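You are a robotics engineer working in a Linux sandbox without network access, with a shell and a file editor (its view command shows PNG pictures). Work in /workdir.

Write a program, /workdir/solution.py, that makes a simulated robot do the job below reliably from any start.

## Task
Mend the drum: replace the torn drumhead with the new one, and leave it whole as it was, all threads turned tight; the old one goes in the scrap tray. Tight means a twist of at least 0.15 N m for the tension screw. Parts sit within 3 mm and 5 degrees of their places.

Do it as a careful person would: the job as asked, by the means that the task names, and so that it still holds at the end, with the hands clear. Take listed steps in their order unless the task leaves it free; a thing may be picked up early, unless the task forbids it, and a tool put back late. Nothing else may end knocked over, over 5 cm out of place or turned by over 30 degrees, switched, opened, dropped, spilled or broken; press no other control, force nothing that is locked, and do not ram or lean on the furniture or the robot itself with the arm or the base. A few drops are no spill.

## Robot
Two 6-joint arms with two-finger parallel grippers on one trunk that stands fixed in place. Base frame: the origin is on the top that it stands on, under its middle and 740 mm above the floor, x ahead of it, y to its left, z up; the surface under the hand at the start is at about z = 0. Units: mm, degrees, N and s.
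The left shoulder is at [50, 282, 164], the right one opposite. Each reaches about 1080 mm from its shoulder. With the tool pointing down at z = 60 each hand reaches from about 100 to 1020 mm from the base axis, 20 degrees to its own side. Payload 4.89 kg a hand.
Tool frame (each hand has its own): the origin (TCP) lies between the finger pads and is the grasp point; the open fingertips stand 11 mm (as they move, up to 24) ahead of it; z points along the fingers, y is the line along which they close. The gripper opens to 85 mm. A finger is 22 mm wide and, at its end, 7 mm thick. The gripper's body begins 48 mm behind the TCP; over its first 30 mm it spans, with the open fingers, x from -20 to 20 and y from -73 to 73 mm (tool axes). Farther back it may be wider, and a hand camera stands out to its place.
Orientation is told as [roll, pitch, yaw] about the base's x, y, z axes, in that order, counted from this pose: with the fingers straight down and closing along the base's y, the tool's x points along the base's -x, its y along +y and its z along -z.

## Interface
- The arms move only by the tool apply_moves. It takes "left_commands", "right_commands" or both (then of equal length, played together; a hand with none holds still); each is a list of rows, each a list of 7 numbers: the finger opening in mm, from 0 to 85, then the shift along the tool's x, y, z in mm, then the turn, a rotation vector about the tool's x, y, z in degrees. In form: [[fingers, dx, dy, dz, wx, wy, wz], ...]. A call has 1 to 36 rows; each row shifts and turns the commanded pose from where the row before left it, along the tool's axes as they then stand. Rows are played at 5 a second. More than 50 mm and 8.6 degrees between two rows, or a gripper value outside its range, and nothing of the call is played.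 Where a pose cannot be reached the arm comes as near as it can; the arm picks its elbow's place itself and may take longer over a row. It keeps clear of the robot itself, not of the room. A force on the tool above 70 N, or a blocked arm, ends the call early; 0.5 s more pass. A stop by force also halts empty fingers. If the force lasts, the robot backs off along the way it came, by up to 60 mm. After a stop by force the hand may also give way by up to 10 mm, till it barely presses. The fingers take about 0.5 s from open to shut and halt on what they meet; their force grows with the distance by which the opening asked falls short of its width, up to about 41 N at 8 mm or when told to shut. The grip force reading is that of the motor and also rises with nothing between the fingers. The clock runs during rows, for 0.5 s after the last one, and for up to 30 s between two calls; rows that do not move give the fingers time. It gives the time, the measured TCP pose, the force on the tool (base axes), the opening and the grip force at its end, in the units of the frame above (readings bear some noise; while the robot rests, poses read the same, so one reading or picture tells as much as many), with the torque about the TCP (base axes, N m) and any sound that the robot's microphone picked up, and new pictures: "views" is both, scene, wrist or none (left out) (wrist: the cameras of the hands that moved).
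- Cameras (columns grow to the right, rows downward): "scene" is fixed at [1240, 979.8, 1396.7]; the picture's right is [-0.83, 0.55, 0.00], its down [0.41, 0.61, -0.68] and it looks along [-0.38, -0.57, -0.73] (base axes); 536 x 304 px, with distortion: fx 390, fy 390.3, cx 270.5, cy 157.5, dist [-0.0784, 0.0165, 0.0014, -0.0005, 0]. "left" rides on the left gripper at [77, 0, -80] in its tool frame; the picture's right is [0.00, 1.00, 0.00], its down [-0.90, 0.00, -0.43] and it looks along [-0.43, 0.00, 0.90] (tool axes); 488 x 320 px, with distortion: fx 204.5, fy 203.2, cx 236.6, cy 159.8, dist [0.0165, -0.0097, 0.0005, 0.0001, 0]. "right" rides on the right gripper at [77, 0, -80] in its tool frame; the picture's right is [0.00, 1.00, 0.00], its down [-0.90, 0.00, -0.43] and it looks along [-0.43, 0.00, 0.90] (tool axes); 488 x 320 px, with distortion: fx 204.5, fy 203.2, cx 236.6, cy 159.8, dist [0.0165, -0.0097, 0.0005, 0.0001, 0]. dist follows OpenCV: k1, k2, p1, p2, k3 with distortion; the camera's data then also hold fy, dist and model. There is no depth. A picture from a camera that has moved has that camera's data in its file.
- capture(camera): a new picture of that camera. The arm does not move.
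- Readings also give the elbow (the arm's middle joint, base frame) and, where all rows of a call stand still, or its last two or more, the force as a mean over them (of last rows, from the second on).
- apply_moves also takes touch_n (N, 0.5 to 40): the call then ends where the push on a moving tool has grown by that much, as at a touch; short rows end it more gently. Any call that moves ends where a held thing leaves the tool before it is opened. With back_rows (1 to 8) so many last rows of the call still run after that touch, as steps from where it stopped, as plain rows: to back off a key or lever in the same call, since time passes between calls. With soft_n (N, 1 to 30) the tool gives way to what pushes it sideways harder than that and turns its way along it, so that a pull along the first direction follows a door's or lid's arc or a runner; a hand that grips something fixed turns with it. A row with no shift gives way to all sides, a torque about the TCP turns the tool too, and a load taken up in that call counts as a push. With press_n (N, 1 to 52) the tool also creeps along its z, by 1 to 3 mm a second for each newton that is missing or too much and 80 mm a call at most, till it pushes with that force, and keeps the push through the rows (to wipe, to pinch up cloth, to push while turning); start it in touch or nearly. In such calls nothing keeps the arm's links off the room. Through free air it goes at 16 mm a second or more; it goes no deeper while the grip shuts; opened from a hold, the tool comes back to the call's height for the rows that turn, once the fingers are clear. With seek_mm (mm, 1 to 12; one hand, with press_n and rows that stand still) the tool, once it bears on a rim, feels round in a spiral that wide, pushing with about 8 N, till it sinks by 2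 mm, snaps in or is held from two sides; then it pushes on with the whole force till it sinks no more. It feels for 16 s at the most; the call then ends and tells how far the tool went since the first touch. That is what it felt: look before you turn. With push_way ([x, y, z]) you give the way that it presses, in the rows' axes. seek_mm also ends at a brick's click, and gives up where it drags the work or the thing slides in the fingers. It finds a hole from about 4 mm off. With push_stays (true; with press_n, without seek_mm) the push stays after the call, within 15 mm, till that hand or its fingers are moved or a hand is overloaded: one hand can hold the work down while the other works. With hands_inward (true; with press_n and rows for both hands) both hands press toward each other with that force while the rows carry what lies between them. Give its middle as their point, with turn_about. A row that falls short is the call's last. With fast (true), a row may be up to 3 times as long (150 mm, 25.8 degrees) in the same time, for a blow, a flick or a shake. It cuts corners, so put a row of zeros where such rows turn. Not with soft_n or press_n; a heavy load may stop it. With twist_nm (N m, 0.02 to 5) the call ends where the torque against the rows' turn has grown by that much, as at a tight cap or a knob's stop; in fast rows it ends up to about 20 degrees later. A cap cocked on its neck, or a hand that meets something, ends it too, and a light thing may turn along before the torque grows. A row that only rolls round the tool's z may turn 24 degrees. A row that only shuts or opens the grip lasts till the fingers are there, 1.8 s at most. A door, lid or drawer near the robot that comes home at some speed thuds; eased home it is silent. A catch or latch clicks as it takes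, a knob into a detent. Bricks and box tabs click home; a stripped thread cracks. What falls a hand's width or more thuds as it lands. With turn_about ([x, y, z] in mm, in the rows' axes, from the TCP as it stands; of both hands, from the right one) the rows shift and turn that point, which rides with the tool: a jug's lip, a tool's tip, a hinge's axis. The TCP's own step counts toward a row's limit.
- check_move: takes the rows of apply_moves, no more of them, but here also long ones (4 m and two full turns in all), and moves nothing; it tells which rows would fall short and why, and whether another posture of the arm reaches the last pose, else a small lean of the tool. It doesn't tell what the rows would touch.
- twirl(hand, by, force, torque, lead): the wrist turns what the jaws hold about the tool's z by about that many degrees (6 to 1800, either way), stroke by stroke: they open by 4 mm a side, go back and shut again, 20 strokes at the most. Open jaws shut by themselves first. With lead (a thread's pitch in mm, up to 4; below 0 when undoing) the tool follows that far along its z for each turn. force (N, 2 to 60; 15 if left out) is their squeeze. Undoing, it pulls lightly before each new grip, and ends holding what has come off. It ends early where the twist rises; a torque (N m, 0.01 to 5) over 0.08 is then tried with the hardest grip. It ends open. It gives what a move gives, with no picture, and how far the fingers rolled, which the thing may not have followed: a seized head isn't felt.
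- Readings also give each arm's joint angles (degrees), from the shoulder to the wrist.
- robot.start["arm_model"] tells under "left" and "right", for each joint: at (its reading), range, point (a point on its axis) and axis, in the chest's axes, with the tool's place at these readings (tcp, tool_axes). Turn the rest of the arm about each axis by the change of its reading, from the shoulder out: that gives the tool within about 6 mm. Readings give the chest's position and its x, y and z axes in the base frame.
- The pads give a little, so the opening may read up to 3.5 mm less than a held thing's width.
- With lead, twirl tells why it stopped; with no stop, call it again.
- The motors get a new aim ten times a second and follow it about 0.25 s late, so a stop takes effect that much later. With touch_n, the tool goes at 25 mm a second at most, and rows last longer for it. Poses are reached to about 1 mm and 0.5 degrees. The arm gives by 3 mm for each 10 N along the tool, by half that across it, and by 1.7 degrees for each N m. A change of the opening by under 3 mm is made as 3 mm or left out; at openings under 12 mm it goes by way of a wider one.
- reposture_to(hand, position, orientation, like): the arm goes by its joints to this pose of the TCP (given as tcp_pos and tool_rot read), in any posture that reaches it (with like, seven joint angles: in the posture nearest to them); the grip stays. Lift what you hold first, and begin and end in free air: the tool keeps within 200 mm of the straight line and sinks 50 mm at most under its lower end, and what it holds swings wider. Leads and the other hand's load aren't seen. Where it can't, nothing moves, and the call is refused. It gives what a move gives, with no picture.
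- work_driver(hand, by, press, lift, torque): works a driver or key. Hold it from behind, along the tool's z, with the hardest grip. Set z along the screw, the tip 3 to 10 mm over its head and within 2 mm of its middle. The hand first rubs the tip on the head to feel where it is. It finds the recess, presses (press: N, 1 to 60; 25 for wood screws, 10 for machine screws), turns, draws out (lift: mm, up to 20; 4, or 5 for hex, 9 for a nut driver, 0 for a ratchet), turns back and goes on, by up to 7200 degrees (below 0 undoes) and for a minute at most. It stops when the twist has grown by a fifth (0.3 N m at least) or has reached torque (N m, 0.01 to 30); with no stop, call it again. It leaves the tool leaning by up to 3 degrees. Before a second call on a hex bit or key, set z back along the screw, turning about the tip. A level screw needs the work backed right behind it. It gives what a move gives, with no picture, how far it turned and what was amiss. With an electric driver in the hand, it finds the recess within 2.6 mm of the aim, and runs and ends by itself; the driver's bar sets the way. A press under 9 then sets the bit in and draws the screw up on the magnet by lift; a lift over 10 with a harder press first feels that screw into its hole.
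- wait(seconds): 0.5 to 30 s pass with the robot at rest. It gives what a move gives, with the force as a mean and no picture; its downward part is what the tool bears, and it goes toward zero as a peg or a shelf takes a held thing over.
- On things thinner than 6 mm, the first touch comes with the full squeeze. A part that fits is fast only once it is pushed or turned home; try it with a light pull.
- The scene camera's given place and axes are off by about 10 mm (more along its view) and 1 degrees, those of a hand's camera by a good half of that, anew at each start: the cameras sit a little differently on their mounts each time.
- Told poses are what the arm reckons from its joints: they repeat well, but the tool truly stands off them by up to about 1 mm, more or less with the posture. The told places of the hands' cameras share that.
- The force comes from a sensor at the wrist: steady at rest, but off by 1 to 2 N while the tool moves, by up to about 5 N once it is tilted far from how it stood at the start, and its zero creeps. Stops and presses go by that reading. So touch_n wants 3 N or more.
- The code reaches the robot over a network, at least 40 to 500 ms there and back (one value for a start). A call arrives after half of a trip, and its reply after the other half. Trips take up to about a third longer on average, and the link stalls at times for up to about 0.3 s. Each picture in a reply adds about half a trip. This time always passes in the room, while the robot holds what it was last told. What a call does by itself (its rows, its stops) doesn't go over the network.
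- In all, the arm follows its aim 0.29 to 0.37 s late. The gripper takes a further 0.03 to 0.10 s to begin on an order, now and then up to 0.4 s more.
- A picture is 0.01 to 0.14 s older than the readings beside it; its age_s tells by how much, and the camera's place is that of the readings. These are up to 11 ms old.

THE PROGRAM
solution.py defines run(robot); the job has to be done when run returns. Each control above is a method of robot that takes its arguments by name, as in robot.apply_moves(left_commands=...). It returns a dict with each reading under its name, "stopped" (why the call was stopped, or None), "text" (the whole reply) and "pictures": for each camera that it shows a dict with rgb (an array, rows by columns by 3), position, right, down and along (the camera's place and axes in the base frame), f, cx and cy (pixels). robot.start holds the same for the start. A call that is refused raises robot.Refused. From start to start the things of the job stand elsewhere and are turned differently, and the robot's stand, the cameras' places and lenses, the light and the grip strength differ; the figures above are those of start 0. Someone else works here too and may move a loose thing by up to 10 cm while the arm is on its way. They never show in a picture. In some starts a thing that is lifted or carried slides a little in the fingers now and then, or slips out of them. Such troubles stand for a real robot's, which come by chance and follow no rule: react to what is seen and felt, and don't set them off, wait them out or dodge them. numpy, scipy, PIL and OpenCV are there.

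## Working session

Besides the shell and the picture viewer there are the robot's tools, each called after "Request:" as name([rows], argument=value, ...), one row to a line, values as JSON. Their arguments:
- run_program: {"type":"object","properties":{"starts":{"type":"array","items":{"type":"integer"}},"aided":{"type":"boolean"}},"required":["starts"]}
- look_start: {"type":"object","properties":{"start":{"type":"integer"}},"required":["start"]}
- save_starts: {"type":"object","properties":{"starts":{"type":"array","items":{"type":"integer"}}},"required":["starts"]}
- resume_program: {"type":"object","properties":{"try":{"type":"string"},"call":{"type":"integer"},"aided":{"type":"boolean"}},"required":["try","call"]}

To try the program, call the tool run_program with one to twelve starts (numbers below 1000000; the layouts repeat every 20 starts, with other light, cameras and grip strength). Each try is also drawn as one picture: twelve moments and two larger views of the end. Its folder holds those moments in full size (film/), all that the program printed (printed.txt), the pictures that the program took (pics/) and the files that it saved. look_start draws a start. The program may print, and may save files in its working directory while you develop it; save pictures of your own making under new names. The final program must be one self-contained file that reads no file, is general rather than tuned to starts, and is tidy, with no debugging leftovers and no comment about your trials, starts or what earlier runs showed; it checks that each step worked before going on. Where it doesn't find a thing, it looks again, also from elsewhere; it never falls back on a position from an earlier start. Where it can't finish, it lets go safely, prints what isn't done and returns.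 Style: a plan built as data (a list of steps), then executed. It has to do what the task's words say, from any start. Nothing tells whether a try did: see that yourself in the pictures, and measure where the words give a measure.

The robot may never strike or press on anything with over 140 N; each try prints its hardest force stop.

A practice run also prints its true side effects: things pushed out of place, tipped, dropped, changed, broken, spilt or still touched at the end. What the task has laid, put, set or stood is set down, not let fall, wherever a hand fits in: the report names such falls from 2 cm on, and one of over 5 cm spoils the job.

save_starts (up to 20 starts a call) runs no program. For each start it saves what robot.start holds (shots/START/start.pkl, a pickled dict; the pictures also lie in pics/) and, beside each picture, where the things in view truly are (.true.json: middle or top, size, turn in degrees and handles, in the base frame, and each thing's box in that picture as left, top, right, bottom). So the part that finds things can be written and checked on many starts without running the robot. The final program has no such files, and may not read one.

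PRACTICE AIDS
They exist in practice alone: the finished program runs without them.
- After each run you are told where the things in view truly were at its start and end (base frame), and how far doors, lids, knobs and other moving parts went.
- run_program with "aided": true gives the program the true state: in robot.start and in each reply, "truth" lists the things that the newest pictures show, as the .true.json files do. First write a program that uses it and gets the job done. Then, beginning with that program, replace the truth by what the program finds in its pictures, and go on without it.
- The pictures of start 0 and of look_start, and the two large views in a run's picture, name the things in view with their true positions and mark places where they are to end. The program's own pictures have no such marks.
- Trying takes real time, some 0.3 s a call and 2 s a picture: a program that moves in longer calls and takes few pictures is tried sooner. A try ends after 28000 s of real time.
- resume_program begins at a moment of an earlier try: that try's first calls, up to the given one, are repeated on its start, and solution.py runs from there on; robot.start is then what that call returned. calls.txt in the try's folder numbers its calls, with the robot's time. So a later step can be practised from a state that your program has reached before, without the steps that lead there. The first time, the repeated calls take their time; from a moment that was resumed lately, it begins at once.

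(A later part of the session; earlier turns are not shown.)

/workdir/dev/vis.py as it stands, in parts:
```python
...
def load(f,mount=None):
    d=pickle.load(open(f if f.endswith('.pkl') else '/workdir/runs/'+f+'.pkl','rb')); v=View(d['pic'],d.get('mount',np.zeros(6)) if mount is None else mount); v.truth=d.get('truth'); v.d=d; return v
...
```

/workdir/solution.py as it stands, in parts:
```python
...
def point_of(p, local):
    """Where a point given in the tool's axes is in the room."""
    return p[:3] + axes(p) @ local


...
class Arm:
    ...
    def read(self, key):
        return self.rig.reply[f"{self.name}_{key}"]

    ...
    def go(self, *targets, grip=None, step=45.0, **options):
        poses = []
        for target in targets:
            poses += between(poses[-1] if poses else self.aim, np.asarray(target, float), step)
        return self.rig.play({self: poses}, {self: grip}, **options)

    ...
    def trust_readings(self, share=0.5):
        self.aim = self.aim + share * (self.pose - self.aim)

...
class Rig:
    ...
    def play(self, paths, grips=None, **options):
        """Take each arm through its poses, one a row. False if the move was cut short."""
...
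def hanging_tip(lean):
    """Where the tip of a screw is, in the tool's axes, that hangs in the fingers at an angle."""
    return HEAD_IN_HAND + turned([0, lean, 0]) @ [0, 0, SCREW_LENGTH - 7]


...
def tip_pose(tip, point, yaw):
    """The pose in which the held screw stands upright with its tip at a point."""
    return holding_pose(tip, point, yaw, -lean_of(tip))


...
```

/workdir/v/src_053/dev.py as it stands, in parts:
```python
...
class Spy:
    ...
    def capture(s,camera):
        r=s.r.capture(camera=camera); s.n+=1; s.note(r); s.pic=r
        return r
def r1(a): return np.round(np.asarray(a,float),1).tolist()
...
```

Request:
run_program(starts=[600,601,602,603,604,605,606,607,608,609,610,611])

```text
start 600: the program ran to its end; ended at 1415 s after 684 calls; force stops 0; side effects: none; picture: runs/053_start600/film.png
truly, at the start (base frame, mm): small drum middle [576.0, -76.0, 50.0], turned 91.0 degrees; new drumhead middle [446.0, -312.0, 40.0], turned 84.0 degrees; drum hoop middle [576.0, -76.0, 102.0], turned 91.0 degrees; tension screw middle [506.0, -9.0, 94.0], turned 91.0 degrees; tension screw middle [509.0, -145.0, 94.0], turned 91.0 degrees; tension screw middle [645.0, -142.0, 94.0], turned 91.0 degrees; tension screw middle [642.0, -6.0, 94.0], turned 91.0 degrees; torn drumhead middle [576.0, -76.0, 92.0], turned 91.0 degrees; scrap tray top [468.0, 286.0, 5.0], turned 83.0 degrees; screw stand middle [466.0, 64.0, 23.0], turned 81.0 degrees; scrap tray middle [468.0, 286.0, 14.0], turned 83.0 degrees; drumhead stand middle [446.0, -312.0, 24.0], turned 84.0 degrees
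truly, at the end (base frame, mm): small drum middle [569.0, -79.0, 50.0], turned 91.0 degrees; new drumhead middle [569.0, -79.0, 92.0], turned 86.0 degrees; drum hoop middle [569.0, -80.0, 102.0], turned 91.0 degrees; tension screw middle [500.0, -13.0, 94.0], turned 122.0 degrees; tension screw middle [503.0, -148.0, 94.0], turned 166.0 degrees; tension screw middle [639.0, -146.0, 94.0], turned 175.0 degrees; tension screw middle [636.0, -10.0, 94.0], turned 167.0 degrees; torn drumhead middle [465.0, 288.0, 14.0], turned 122.0 degrees; scrap tray top [468.0, 286.0, 5.0], turned 83.0 degrees; drumhead stand middle [446.0, -312.0, 24.0], turned 84.0 degrees; drum leaflet middle [200.0, -75.0, 133.0], turned 90.0 degrees; scrap tray middle [468.0, 286.0, 14.0], turned 83.0 degrees
The drum is mended.

start 601: the program ran to its end; ended at 1525 s after 709 calls; force stops 0; side effects: none; picture: runs/053_start601/film.png
truly, at the start (base frame, mm): small drum middle [614.0, -225.0, 50.0], turned 99.0 degrees; new drumhead middle [410.0, -320.0, 40.0], turned 90.0 degrees; drum hoop middle [614.0, -225.0, 102.0], turned 99.0 degrees; tension screw middle [537.0, -168.0, 94.0], turned 99.0 degrees; tension screw middle [558.0, -302.0, 94.0], turned 99.0 degrees; tension screw middle [692.0, -281.0, 94.0], turned 99.0 degrees; tension screw middle [671.0, -147.0, 94.0], turned 99.0 degrees; torn drumhead middle [614.0, -225.0, 92.0], turned 99.0 degrees; scrap tray top [464.0, 273.0, 5.0], turned 107.0 degrees; screw stand middle [548.0, 63.0, 23.0], turned 112.0 degrees; drumhead stand middle [410.0, -320.0, 24.0], turned 90.0 degrees; scrap tray middle [464.0, 273.0, 14.0], turned 107.0 degrees; drum leaflet middle [201.0, -77.0, 133.0],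 turned 91.0 degrees
truly, at the end (base frame, mm): small drum middle [610.0, -222.0, 50.0], turned 98.0 degrees; new drumhead middle [610.0, -223.0, 92.0], turned 109.0 degrees; drum hoop middle [610.0, -223.0, 102.0], turned 98.0 degrees; tension screw middle [533.0, -164.0, 94.0], turned 176.0 degrees; tension screw middle [552.0, -299.0, 94.0], turned -171.0 degrees; tension screw middle [686.0, -280.0, 94.0], turned 174.0 degrees; tension screw middle [668.0, -146.0, 94.0], turned 163.0 degrees; torn drumhead middle [464.0, 272.0, 14.0], turned 102.0 degrees; scrap tray top [464.0, 273.0, 5.0], turned 107.0 degrees; drumhead stand middle [410.0, -320.0, 24.0], turned 90.0 degrees; drum leaflet middle [201.0, -77.0, 133.0], turned 91.0 degrees; scrap tray middle [464.0, 273.0, 14.0], turned 107.0 degrees
The drum is mended.

start 602: the program ran to its end; ended at 1670 s after 670 calls; force stops 0; side effects: none; picture: runs/053_start602/film.png
truly, at the start (base frame, mm): small drum middle [589.0, -124.0, 50.0], turned 89.0 degrees; new drumhead middle [412.0, -318.0, 40.0], turned 88.0 degrees; drum hoop middle [589.0, -124.0, 102.0], turned 89.0 degrees; tension screw middle [522.0, -56.0, 94.0], turned 89.0 degrees; tension screw middle [520.0, -191.0, 94.0], turned 89.0 degrees; tension screw middle [656.0, -193.0, 94.0], turned 89.0 degrees; tension screw middle [658.0, -57.0, 94.0], turned 89.0 degrees; torn drumhead middle [589.0, -124.0, 92.0], turned 89.0 degrees; scrap tray top [475.0, 269.0, 5.0], turned 90.0 degrees; drumhead stand middle [412.0, -318.0, 24.0], turned 88.0 degrees; screw stand middle [466.0, 78.0, 23.0], turned 114.0 degrees; scrap tray middle [475.0, 269.0, 14.0], turned 90.0 degrees; drum leaflet middle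 [200.0, -75.0, 133.0], turned 90.0 degrees
truly, at the end (base frame, mm): small drum middle [592.0, -116.0, 50.0], turned 86.0 degrees; new drumhead middle [592.0, -116.0, 92.0], turned 88.0 degrees; drum hoop middle [591.0, -117.0, 102.0], turned 86.0 degrees; tension screw middle [528.0, -44.0, 94.0], turned 170.0 degrees; tension screw middle [519.0, -179.0, 94.0], turned 160.0 degrees; tension screw middle [655.0, -188.0, 94.0], turned 170.0 degrees; tension screw middle [664.0, -53.0, 94.0], turned 169.0 degrees; torn drumhead middle [476.0, 271.0, 14.0], turned 93.0 degrees; scrap tray top [475.0, 269.0, 5.0], turned 90.0 degrees; drumhead stand middle [412.0, -318.0, 24.0], turned 88.0 degrees; drum leaflet middle [200.0, -75.0, 133.0], turned 90.0 degrees; scrap tray middle [475.0, 269.0, 14.0], turned 90.0 degrees
The drum is mended.

start 603: the program ran to its end; ended at 1625 s after 791 calls; force stops 0; side effects: none; picture: runs/053_start603/film.png
truly, at the start (base frame, mm): small drum middle [468.0, -37.0, 50.0], turned 86.0 degrees; new drumhead middle [429.0, -341.0, 40.0], turned 72.0 degrees; drum hoop middle [468.0, -37.0, 102.0], turned 86.0 degrees; tension screw middle [405.0, 36.0, 94.0], turned 86.0 degrees; tension screw middle [395.0, -99.0, 94.0], turned 86.0 degrees; tension screw middle [531.0, -109.0, 94.0], turned 86.0 degrees; tension screw middle [541.0, 26.0, 94.0], turned 86.0 degrees; torn drumhead middle [468.0, -37.0, 92.0], turned 86.0 degrees; scrap tray top [448.0, 269.0, 5.0], turned 87.0 degrees; scrap tray middle [448.0, 269.0, 14.0], turned 87.0 degrees; screw stand middle [532.0, 112.0, 23.0], turned 86.0 degrees; drumhead stand middle [429.0, -341.0, 24.0], turned 72.0 degrees
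truly, at the end (base frame, mm): small drum middle [467.0, -34.0, 50.0], turned 86.0 degrees; new drumhead middle [467.0, -34.0, 92.0], turned 80.0 degrees; drum hoop middle [468.0, -34.0, 102.0], turned 86.0 degrees; tension screw middle [404.0, 39.0, 94.0], turned 166.0 degrees; tension screw middle [395.0, -97.0, 94.0], turned 176.0 degrees; tension screw middle [530.0, -106.0, 94.0], turned 171.0 degrees; tension screw middle [539.0, 30.0, 94.0], turned 164.0 degrees; torn drumhead middle [447.0, 272.0, 14.0], turned 86.0 degrees; scrap tray top [448.0, 269.0, 5.0], turned 87.0 degrees; drumhead stand middle [429.0, -341.0, 24.0], turned 72.0 degrees; drum leaflet middle [203.0, -60.0, 133.0], turned 90.0 degrees; scrap tray middle [448.0, 269.0, 14.0], turned 87.0 degrees
put in screw 1: the screw hangs askew in the fingers
put in screw 1: the screw hangs askew in the fingers
The drum is mended.

start 604: the program ran to its end; ended at 1687 s after 668 calls; force stops 0; side effects: none; picture: runs/053_start604/film.png
truly, at the start (base frame, mm): small drum middle [604.0, -97.0, 50.0], turned 76.0 degrees; new drumhead middle [428.0, -323.0, 40.0], turned 100.0 degrees; drum hoop middle [604.0, -97.0, 102.0], turned 76.0 degrees; tension screw middle [556.0, -15.0, 94.0], turned 76.0 degrees; tension screw middle [522.0, -146.0, 94.0], turned 76.0 degrees; tension screw middle [653.0, -180.0, 94.0], turned 76.0 degrees; tension screw middle [687.0, -48.0, 94.0], turned 76.0 degrees; torn drumhead middle [604.0, -97.0, 92.0], turned 76.0 degrees; scrap tray top [450.0, 292.0, 5.0], turned 96.0 degrees; drumhead stand middle [428.0, -323.0, 24.0], turned 100.0 degrees; scrap tray middle [450.0, 292.0, 14.0], turned 96.0 degrees; screw stand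 middle [611.0, 101.0, 23.0], turned 79.0 degrees
truly, at the end (base frame, mm): small drum middle [598.0, -97.0, 50.0], turned 77.0 degrees; new drumhead middle [597.0, -97.0, 92.0], turned 117.0 degrees; drum hoop middle [597.0, -97.0, 102.0], turned 77.0 degrees; tension screw middle [547.0, -16.0, 94.0], turned 134.0 degrees; tension screw middle [516.0, -148.0, 94.0], turned 163.0 degrees; tension screw middle [648.0, -179.0, 94.0], turned 147.0 degrees; tension screw middle [680.0, -47.0, 94.0], turned 119.0 degrees; torn drumhead middle [451.0, 293.0, 14.0], turned 76.0 degrees; scrap tray top [450.0, 292.0, 5.0], turned 96.0 degrees; drumhead stand middle [428.0, -323.0, 24.0], turned 100.0 degrees; drum leaflet middle [198.0, -86.0, 133.0], turned 92.0 degrees; scrap tray middle [450.0, 292.0, 14.0], turned 96.0 degrees
The drum is mended.

start 605: the program ran to its end; ended at 1556 s after 684 calls; force stops 0; side effects: none; picture: runs/053_start605/film.png
truly, at the start (base frame, mm): small drum middle [557.0, -12.0, 50.0], turned 89.0 degrees; new drumhead middle [444.0, -227.0, 40.0], turned 96.0 degrees; drum hoop middle [557.0, -12.0, 102.0], turned 89.0 degrees; tension screw middle [490.0, 58.0, 94.0], turned 89.0 degrees; tension screw middle [487.0, -78.0, 94.0], turned 89.0 degrees; tension screw middle [623.0, -81.0, 94.0], turned 89.0 degrees; tension screw middle [626.0, 55.0, 94.0], turned 89.0 degrees; torn drumhead middle [557.0, -12.0, 92.0], turned 89.0 degrees; scrap tray top [467.0, 349.0, 5.0], turned 85.0 degrees; scrap tray middle [467.0, 349.0, 14.0], turned 85.0 degrees; drumhead stand middle [444.0, -227.0, 24.0], turned 96.0 degrees; screw stand middle [514.0, 155.0, 23.0], turned 88.0 degrees
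truly, at the end (base frame, mm): small drum middle [553.0, -11.0, 50.0], turned 90.0 degrees; new drumhead middle [554.0, -12.0, 92.0], turned 95.0 degrees; drum hoop middle [554.0, -12.0, 102.0], turned 90.0 degrees; tension screw middle [485.0, 57.0, 94.0], turned 154.0 degrees; tension screw middle [485.0, -79.0, 94.0], turned 155.0 degrees; tension screw middle [621.0, -80.0, 94.0], turned 153.0 degrees; tension screw middle [621.0, 56.0, 94.0], turned 158.0 degrees; torn drumhead middle [466.0, 349.0, 14.0], turned 89.0 degrees; scrap tray top [468.0, 349.0, 5.0], turned 85.0 degrees; drumhead stand middle [444.0, -227.0, 24.0], turned 96.0 degrees; scrap tray middle [468.0, 349.0, 14.0], turned 85.0 degrees
The drum is mended.

start 606: the program ran to its end; ended at 1577 s after 680 calls; force stops 0; side effects: none; picture: runs/053_start606/film.png
truly, at the start (base frame, mm): small drum middle [504.0, -89.0, 50.0], turned 58.0 degrees; new drumhead middle [433.0, -343.0, 40.0], turned 79.0 degrees; drum hoop middle [504.0, -89.0, 102.0], turned 58.0 degrees; tension screw middle [483.0, 5.0, 94.0], turned 58.0 degrees; tension screw middle [410.0, -110.0, 94.0], turned 58.0 degrees; tension screw middle [525.0, -182.0, 94.0], turned 58.0 degrees; tension screw middle [598.0, -68.0, 94.0], turned 58.0 degrees; torn drumhead middle [504.0, -89.0, 92.0], turned 58.0 degrees; scrap tray top [470.0, 249.0, 5.0], turned 90.0 degrees; drumhead stand middle [433.0, -343.0, 24.0], turned 79.0 degrees; screw stand middle [507.0, 86.0, 23.0], turned 102.0 degrees; scrap tray middle [470.0, 249.0, 14.0], turned 90.0 degrees
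truly, at the end (base frame, mm): small drum middle [505.0, -88.0, 50.0], turned 59.0 degrees; new drumhead middle [505.0, -88.0, 92.0], turned 87.0 degrees; drum hoop middle [505.0, -87.0, 102.0], turned 58.0 degrees; tension screw middle [482.0, 5.0, 94.0], turned 142.0 degrees; tension screw middle [412.0, -111.0, 94.0], turned 137.0 degrees; tension screw middle [527.0, -181.0, 94.0], turned 137.0 degrees; tension screw middle [598.0, -65.0, 94.0], turned 129.0 degrees; torn drumhead middle [468.0, 251.0, 14.0], turned 58.0 degrees; scrap tray top [470.0, 249.0, 5.0], turned 90.0 degrees; drumhead stand middle [433.0, -343.0, 24.0], turned 79.0 degrees; drum leaflet middle [201.0, -60.0, 133.0], turned 89.0 degrees; scrap tray middle [470.0, 249.0, 14.0], turned 90.0 degrees
The drum is mended.

start 607: the program ran to its end; ended at 1760 s after 910 calls; force stops 0; side effects: none; picture: runs/053_start607/film.png
truly, at the start (base frame, mm): small drum middle [619.0, -139.0, 50.0], turned 86.0 degrees; new drumhead middle [427.0, -371.0, 40.0], turned 100.0 degrees; drum hoop middle [619.0, -139.0, 102.0], turned 86.0 degrees; tension screw middle [556.0, -67.0, 94.0], turned 86.0 degrees; tension screw middle [547.0, -202.0, 94.0], turned 86.0 degrees; tension screw middle [683.0, -211.0, 94.0], turned 86.0 degrees; tension screw middle [691.0, -75.0, 94.0], turned 86.0 degrees; torn drumhead middle [619.0, -139.0, 92.0], turned 86.0 degrees; scrap tray top [457.0, 230.0, 5.0], turned 96.0 degrees; screw stand middle [465.0, 14.0, 23.0], turned 107.0 degrees; scrap tray middle [457.0, 230.0, 14.0], turned 96.0 degrees; drumhead stand middle [427.0, -371.0, 24.0], turned 100.0 degrees; drum leaflet middle [198.0, -111.0, 133.0], turned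 89.0 degrees
truly, at the end (base frame, mm): small drum middle [619.0, -114.0, 50.0], turned 89.0 degrees; new drumhead middle [619.0, -115.0, 92.0], turned 136.0 degrees; drum hoop middle [620.0, -117.0, 102.0], turned 91.0 degrees; tension screw middle [495.0, 21.0, 41.0], turned -34.0 degrees; tension screw middle [554.0, -187.0, 106.0], turned 163.0 degrees; tension screw middle [540.0, 35.0, 41.0], turned -73.0 degrees; tension screw middle [688.0, -48.0, 99.0], turned 159.0 degrees; torn drumhead middle [455.0, 229.0, 14.0], turned 89.0 degrees; scrap tray top [457.0, 230.0, 5.0], turned 96.0 degrees; screw stand middle [472.0, 14.0, 23.0], turned 107.0 degrees; drumhead stand middle [427.0, -371.0, 24.0], turned 100.0 degrees; drum leaflet middle [198.0, -111.0, 133.0], turned 89.0 degrees
put in screw 3: the screw does not find its thread
put in screw 3: the screw does not find its thread
put in screw 3: the screw does not find its thread
put in screw 3: the screw does not find its thread
put in screw 3: the screw does not find its thread
Not done: put in screw 3; put in screw 2; put in screw 4; run screw 1 down; run screw 3 down; run screw 2 down; run screw 4 down; tighten screw 1; tighten screw 3; tighten screw 2; tighten screw 4; slide the drum back; clear the hands

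start 608: the program ran to its end; ended at 1419 s after 595 calls; force stops 0; side effects: none; picture: runs/053_start608/film.png
truly, at the start (base frame, mm): small drum middle [585.0, -147.0, 50.0], turned 133.0 degrees; new drumhead middle [409.0, -390.0, 40.0], turned 88.0 degrees; drum hoop middle [585.0, -147.0, 102.0], turned 133.0 degrees; tension screw middle [489.0, -144.0, 94.0], turned 133.0 degrees; tension screw middle [581.0, -243.0, 94.0], turned 133.0 degrees; tension screw middle [681.0, -151.0, 94.0], turned 133.0 degrees; tension screw middle [588.0, -52.0, 94.0], turned 133.0 degrees; torn drumhead middle [585.0, -147.0, 92.0], turned 133.0 degrees; scrap tray top [457.0, 214.0, 5.0], turned 107.0 degrees; screw stand middle [560.0, 13.0, 23.0], turned 91.0 degrees; scrap tray middle [457.0, 214.0, 14.0], turned 107.0 degrees; drumhead stand middle [409.0, -390.0, 24.0], turned 88.0 degrees; drum leaflet middle [205.0, -152.0, 133.0], turned 90.0 degrees
truly, at the end (base frame, mm): small drum middle [584.0, -162.0, 50.0], turned 117.0 degrees; new drumhead middle [583.0, -162.0, 92.0], turned 106.0 degrees; drum hoop middle [583.0, -161.0, 102.0], turned 150.0 degrees; tension screw middle [537.0, 12.0, 41.0], turned 6.0 degrees; tension screw middle [633.0, 13.0, 41.0], turned -45.0 degrees; tension screw middle [675.0, -134.0, 96.0], turned 129.0 degrees; tension screw middle [585.0, 12.0, 41.0], turned -61.0 degrees; torn drumhead middle [458.0, 216.0, 14.0], turned 133.0 degrees; scrap tray top [457.0, 214.0, 5.0], turned 107.0 degrees; drum leaflet middle [206.0, -152.0, 133.0], turned 90.0 degrees; drumhead stand middle [409.0, -390.0, 24.0], turned 88.0 degrees; scrap tray middle [457.0, 214.0, 14.0], turned 107.0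 degrees
put in screw 1: what the left hand held has left its fingers
put in screw 1: the fallen screw was not found
put in screw 1: the fallen screw was not found
put in screw 1: the fallen screw was not found
put in screw 1: the fallen screw was not found
Not done: put in screw 1; put in screw 3; put in screw 2; put in screw 4; run screw 1 down; run screw 3 down; run screw 2 down; run screw 4 down; tighten screw 1; tighten screw 3; tighten screw 2; tighten screw 4; slide the drum back; clear the hands

start 609: the program ran to its end; ended at 1474 s after 697 calls; force stops 0; side effects: none; picture: runs/053_start609/film.png
truly, at the start (base frame, mm): small drum middle [574.0, 29.0, 50.0], turned 76.0 degrees; new drumhead middle [445.0, -214.0, 40.0], turned 68.0 degrees; drum hoop middle [574.0, 29.0, 102.0], turned 76.0 degrees; tension screw middle [525.0, 112.0, 94.0], turned 76.0 degrees; tension screw middle [492.0, -20.0, 94.0], turned 76.0 degrees; tension screw middle [623.0, -54.0, 94.0], turned 76.0 degrees; tension screw middle [657.0, 78.0, 94.0], turned 76.0 degrees; torn drumhead middle [574.0, 29.0, 92.0], turned 76.0 degrees; scrap tray top [450.0, 371.0, 5.0], turned 107.0 degrees; scrap tray middle [450.0, 371.0, 14.0], turned 107.0 degrees; screw stand middle [476.0, 188.0, 23.0], turned 92.0 degrees; drumhead stand middle [445.0, -214.0, 24.0], turned 68.0 degrees
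truly, at the end (base frame, mm): small drum middle [567.0, 27.0, 50.0], turned 75.0 degrees; new drumhead middle [567.0, 27.0, 92.0], turned 66.0 degrees; drum hoop middle [567.0, 27.0, 102.0], turned 75.0 degrees; tension screw middle [519.0, 111.0, 94.0], turned 158.0 degrees; tension screw middle [484.0, -21.0, 94.0], turned 147.0 degrees; tension screw middle [615.0, -56.0, 94.0], turned 168.0 degrees; tension screw middle [650.0, 75.0, 94.0], turned 130.0 degrees; torn drumhead middle [452.0, 371.0, 14.0], turned 76.0 degrees; scrap tray top [450.0, 371.0, 5.0], turned 107.0 degrees; drumhead stand middle [445.0, -214.0, 24.0], turned 68.0 degrees; scrap tray middle [450.0, 371.0, 14.0], turned 107.0 degrees; drum leaflet middle [197.0, -29.0, 133.0], turned 89.0 degrees; screw stand middle [475.0, 187.0, 23.0], turned 93.0 degrees
The drum is mended.

start 610: the program ran to its end; ended at 1474 s after 661 calls; force stops 0; side effects: none; picture: runs/053_start610/film.png
truly, at the start (base frame, mm): small drum middle [581.0, -45.0, 50.0], turned 101.0 degrees; new drumhead middle [402.0, -285.0, 40.0], turned 90.0 degrees; drum hoop middle [581.0, -45.0, 102.0], turned 101.0 degrees; tension screw middle [501.0, 9.0, 94.0], turned 101.0 degrees; tension screw middle [527.0, -124.0, 94.0], turned 101.0 degrees; tension screw middle [661.0, -98.0, 94.0], turned 101.0 degrees; tension screw middle [634.0, 35.0, 94.0], turned 101.0 degrees; torn drumhead middle [581.0, -45.0, 92.0], turned 101.0 degrees; scrap tray top [463.0, 348.0, 5.0], turned 99.0 degrees; screw stand middle [570.0, 166.0, 23.0], turned 85.0 degrees; drumhead stand middle [402.0, -285.0, 24.0], turned 90.0 degrees; scrap tray middle [463.0, 348.0, 14.0], turned 99.0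 degrees
truly, at the end (base frame, mm): small drum middle [575.0, -46.0, 50.0], turned 99.0 degrees; new drumhead middle [575.0, -45.0, 92.0], turned 88.0 degrees; drum hoop middle [575.0, -46.0, 102.0], turned 99.0 degrees; tension screw middle [497.0, 10.0, 94.0], turned 178.0 degrees; tension screw middle [519.0, -124.0, 94.0], turned -174.0 degrees; tension screw middle [653.0, -102.0, 94.0], turned 167.0 degrees; tension screw middle [631.0, 32.0, 94.0], turned -177.0 degrees; torn drumhead middle [461.0, 349.0, 14.0], turned 101.0 degrees; scrap tray top [463.0, 348.0, 5.0], turned 99.0 degrees; drumhead stand middle [402.0, -285.0, 24.0], turned 90.0 degrees; scrap tray middle [463.0, 348.0, 14.0], turned 99.0 degrees; drum leaflet middle [200.0, -25.0, 133.0], turned 90.0 degrees
The drum is mended.

start 611: the program ran to its end; ended at 1492 s after 686 calls; force stops 0; side effects: none; picture: runs/053_start611/film.png
truly, at the start (base frame, mm): small drum middle [540.0, -55.0, 50.0], turned 109.0 degrees; new drumhead middle [433.0, -312.0, 40.0], turned 79.0 degrees; drum hoop middle [540.0, -55.0, 102.0], turned 109.0 degrees; tension screw middle [454.0, -13.0, 94.0], turned 109.0 degrees; tension screw middle [498.0, -142.0, 94.0], turned 109.0 degrees; tension screw middle [626.0, -98.0, 94.0], turned 109.0 degrees; tension screw middle [582.0, 31.0, 94.0], turned 109.0 degrees; torn drumhead middle [540.0, -55.0, 92.0], turned 109.0 degrees; scrap tray top [451.0, 276.0, 5.0], turned 103.0 degrees; drumhead stand middle [433.0, -312.0, 24.0], turned 79.0 degrees; screw stand middle [488.0, 107.0, 23.0], turned 93.0 degrees; scrap tray middle [451.0, 276.0, 14.0], turned 103.0 degrees
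truly, at the end (base frame, mm): small drum middle [539.0, -57.0, 50.0], turned 107.0 degrees; new drumhead middle [539.0, -56.0, 92.0], turned 82.0 degrees; drum hoop middle [539.0, -57.0, 102.0], turned 107.0 degrees; tension screw middle [454.0, -12.0, 94.0], turned -159.0 degrees; tension screw middle [493.0, -141.0, 94.0], turned -165.0 degrees; tension screw middle [623.0, -102.0, 94.0], turned -168.0 degrees; tension screw middle [584.0, 28.0, 94.0], turned -172.0 degrees; torn drumhead middle [451.0, 275.0, 14.0], turned 111.0 degrees; scrap tray top [451.0, 276.0, 5.0], turned 103.0 degrees; drumhead stand middle [433.0, -312.0, 24.0], turned 79.0 degrees; drum leaflet middle [199.0, -60.0, 133.0], turned 89.0 degrees; scrap tray middle [451.0, 276.0, 14.0], turned 103.0 degrees
The drum is mended.
```

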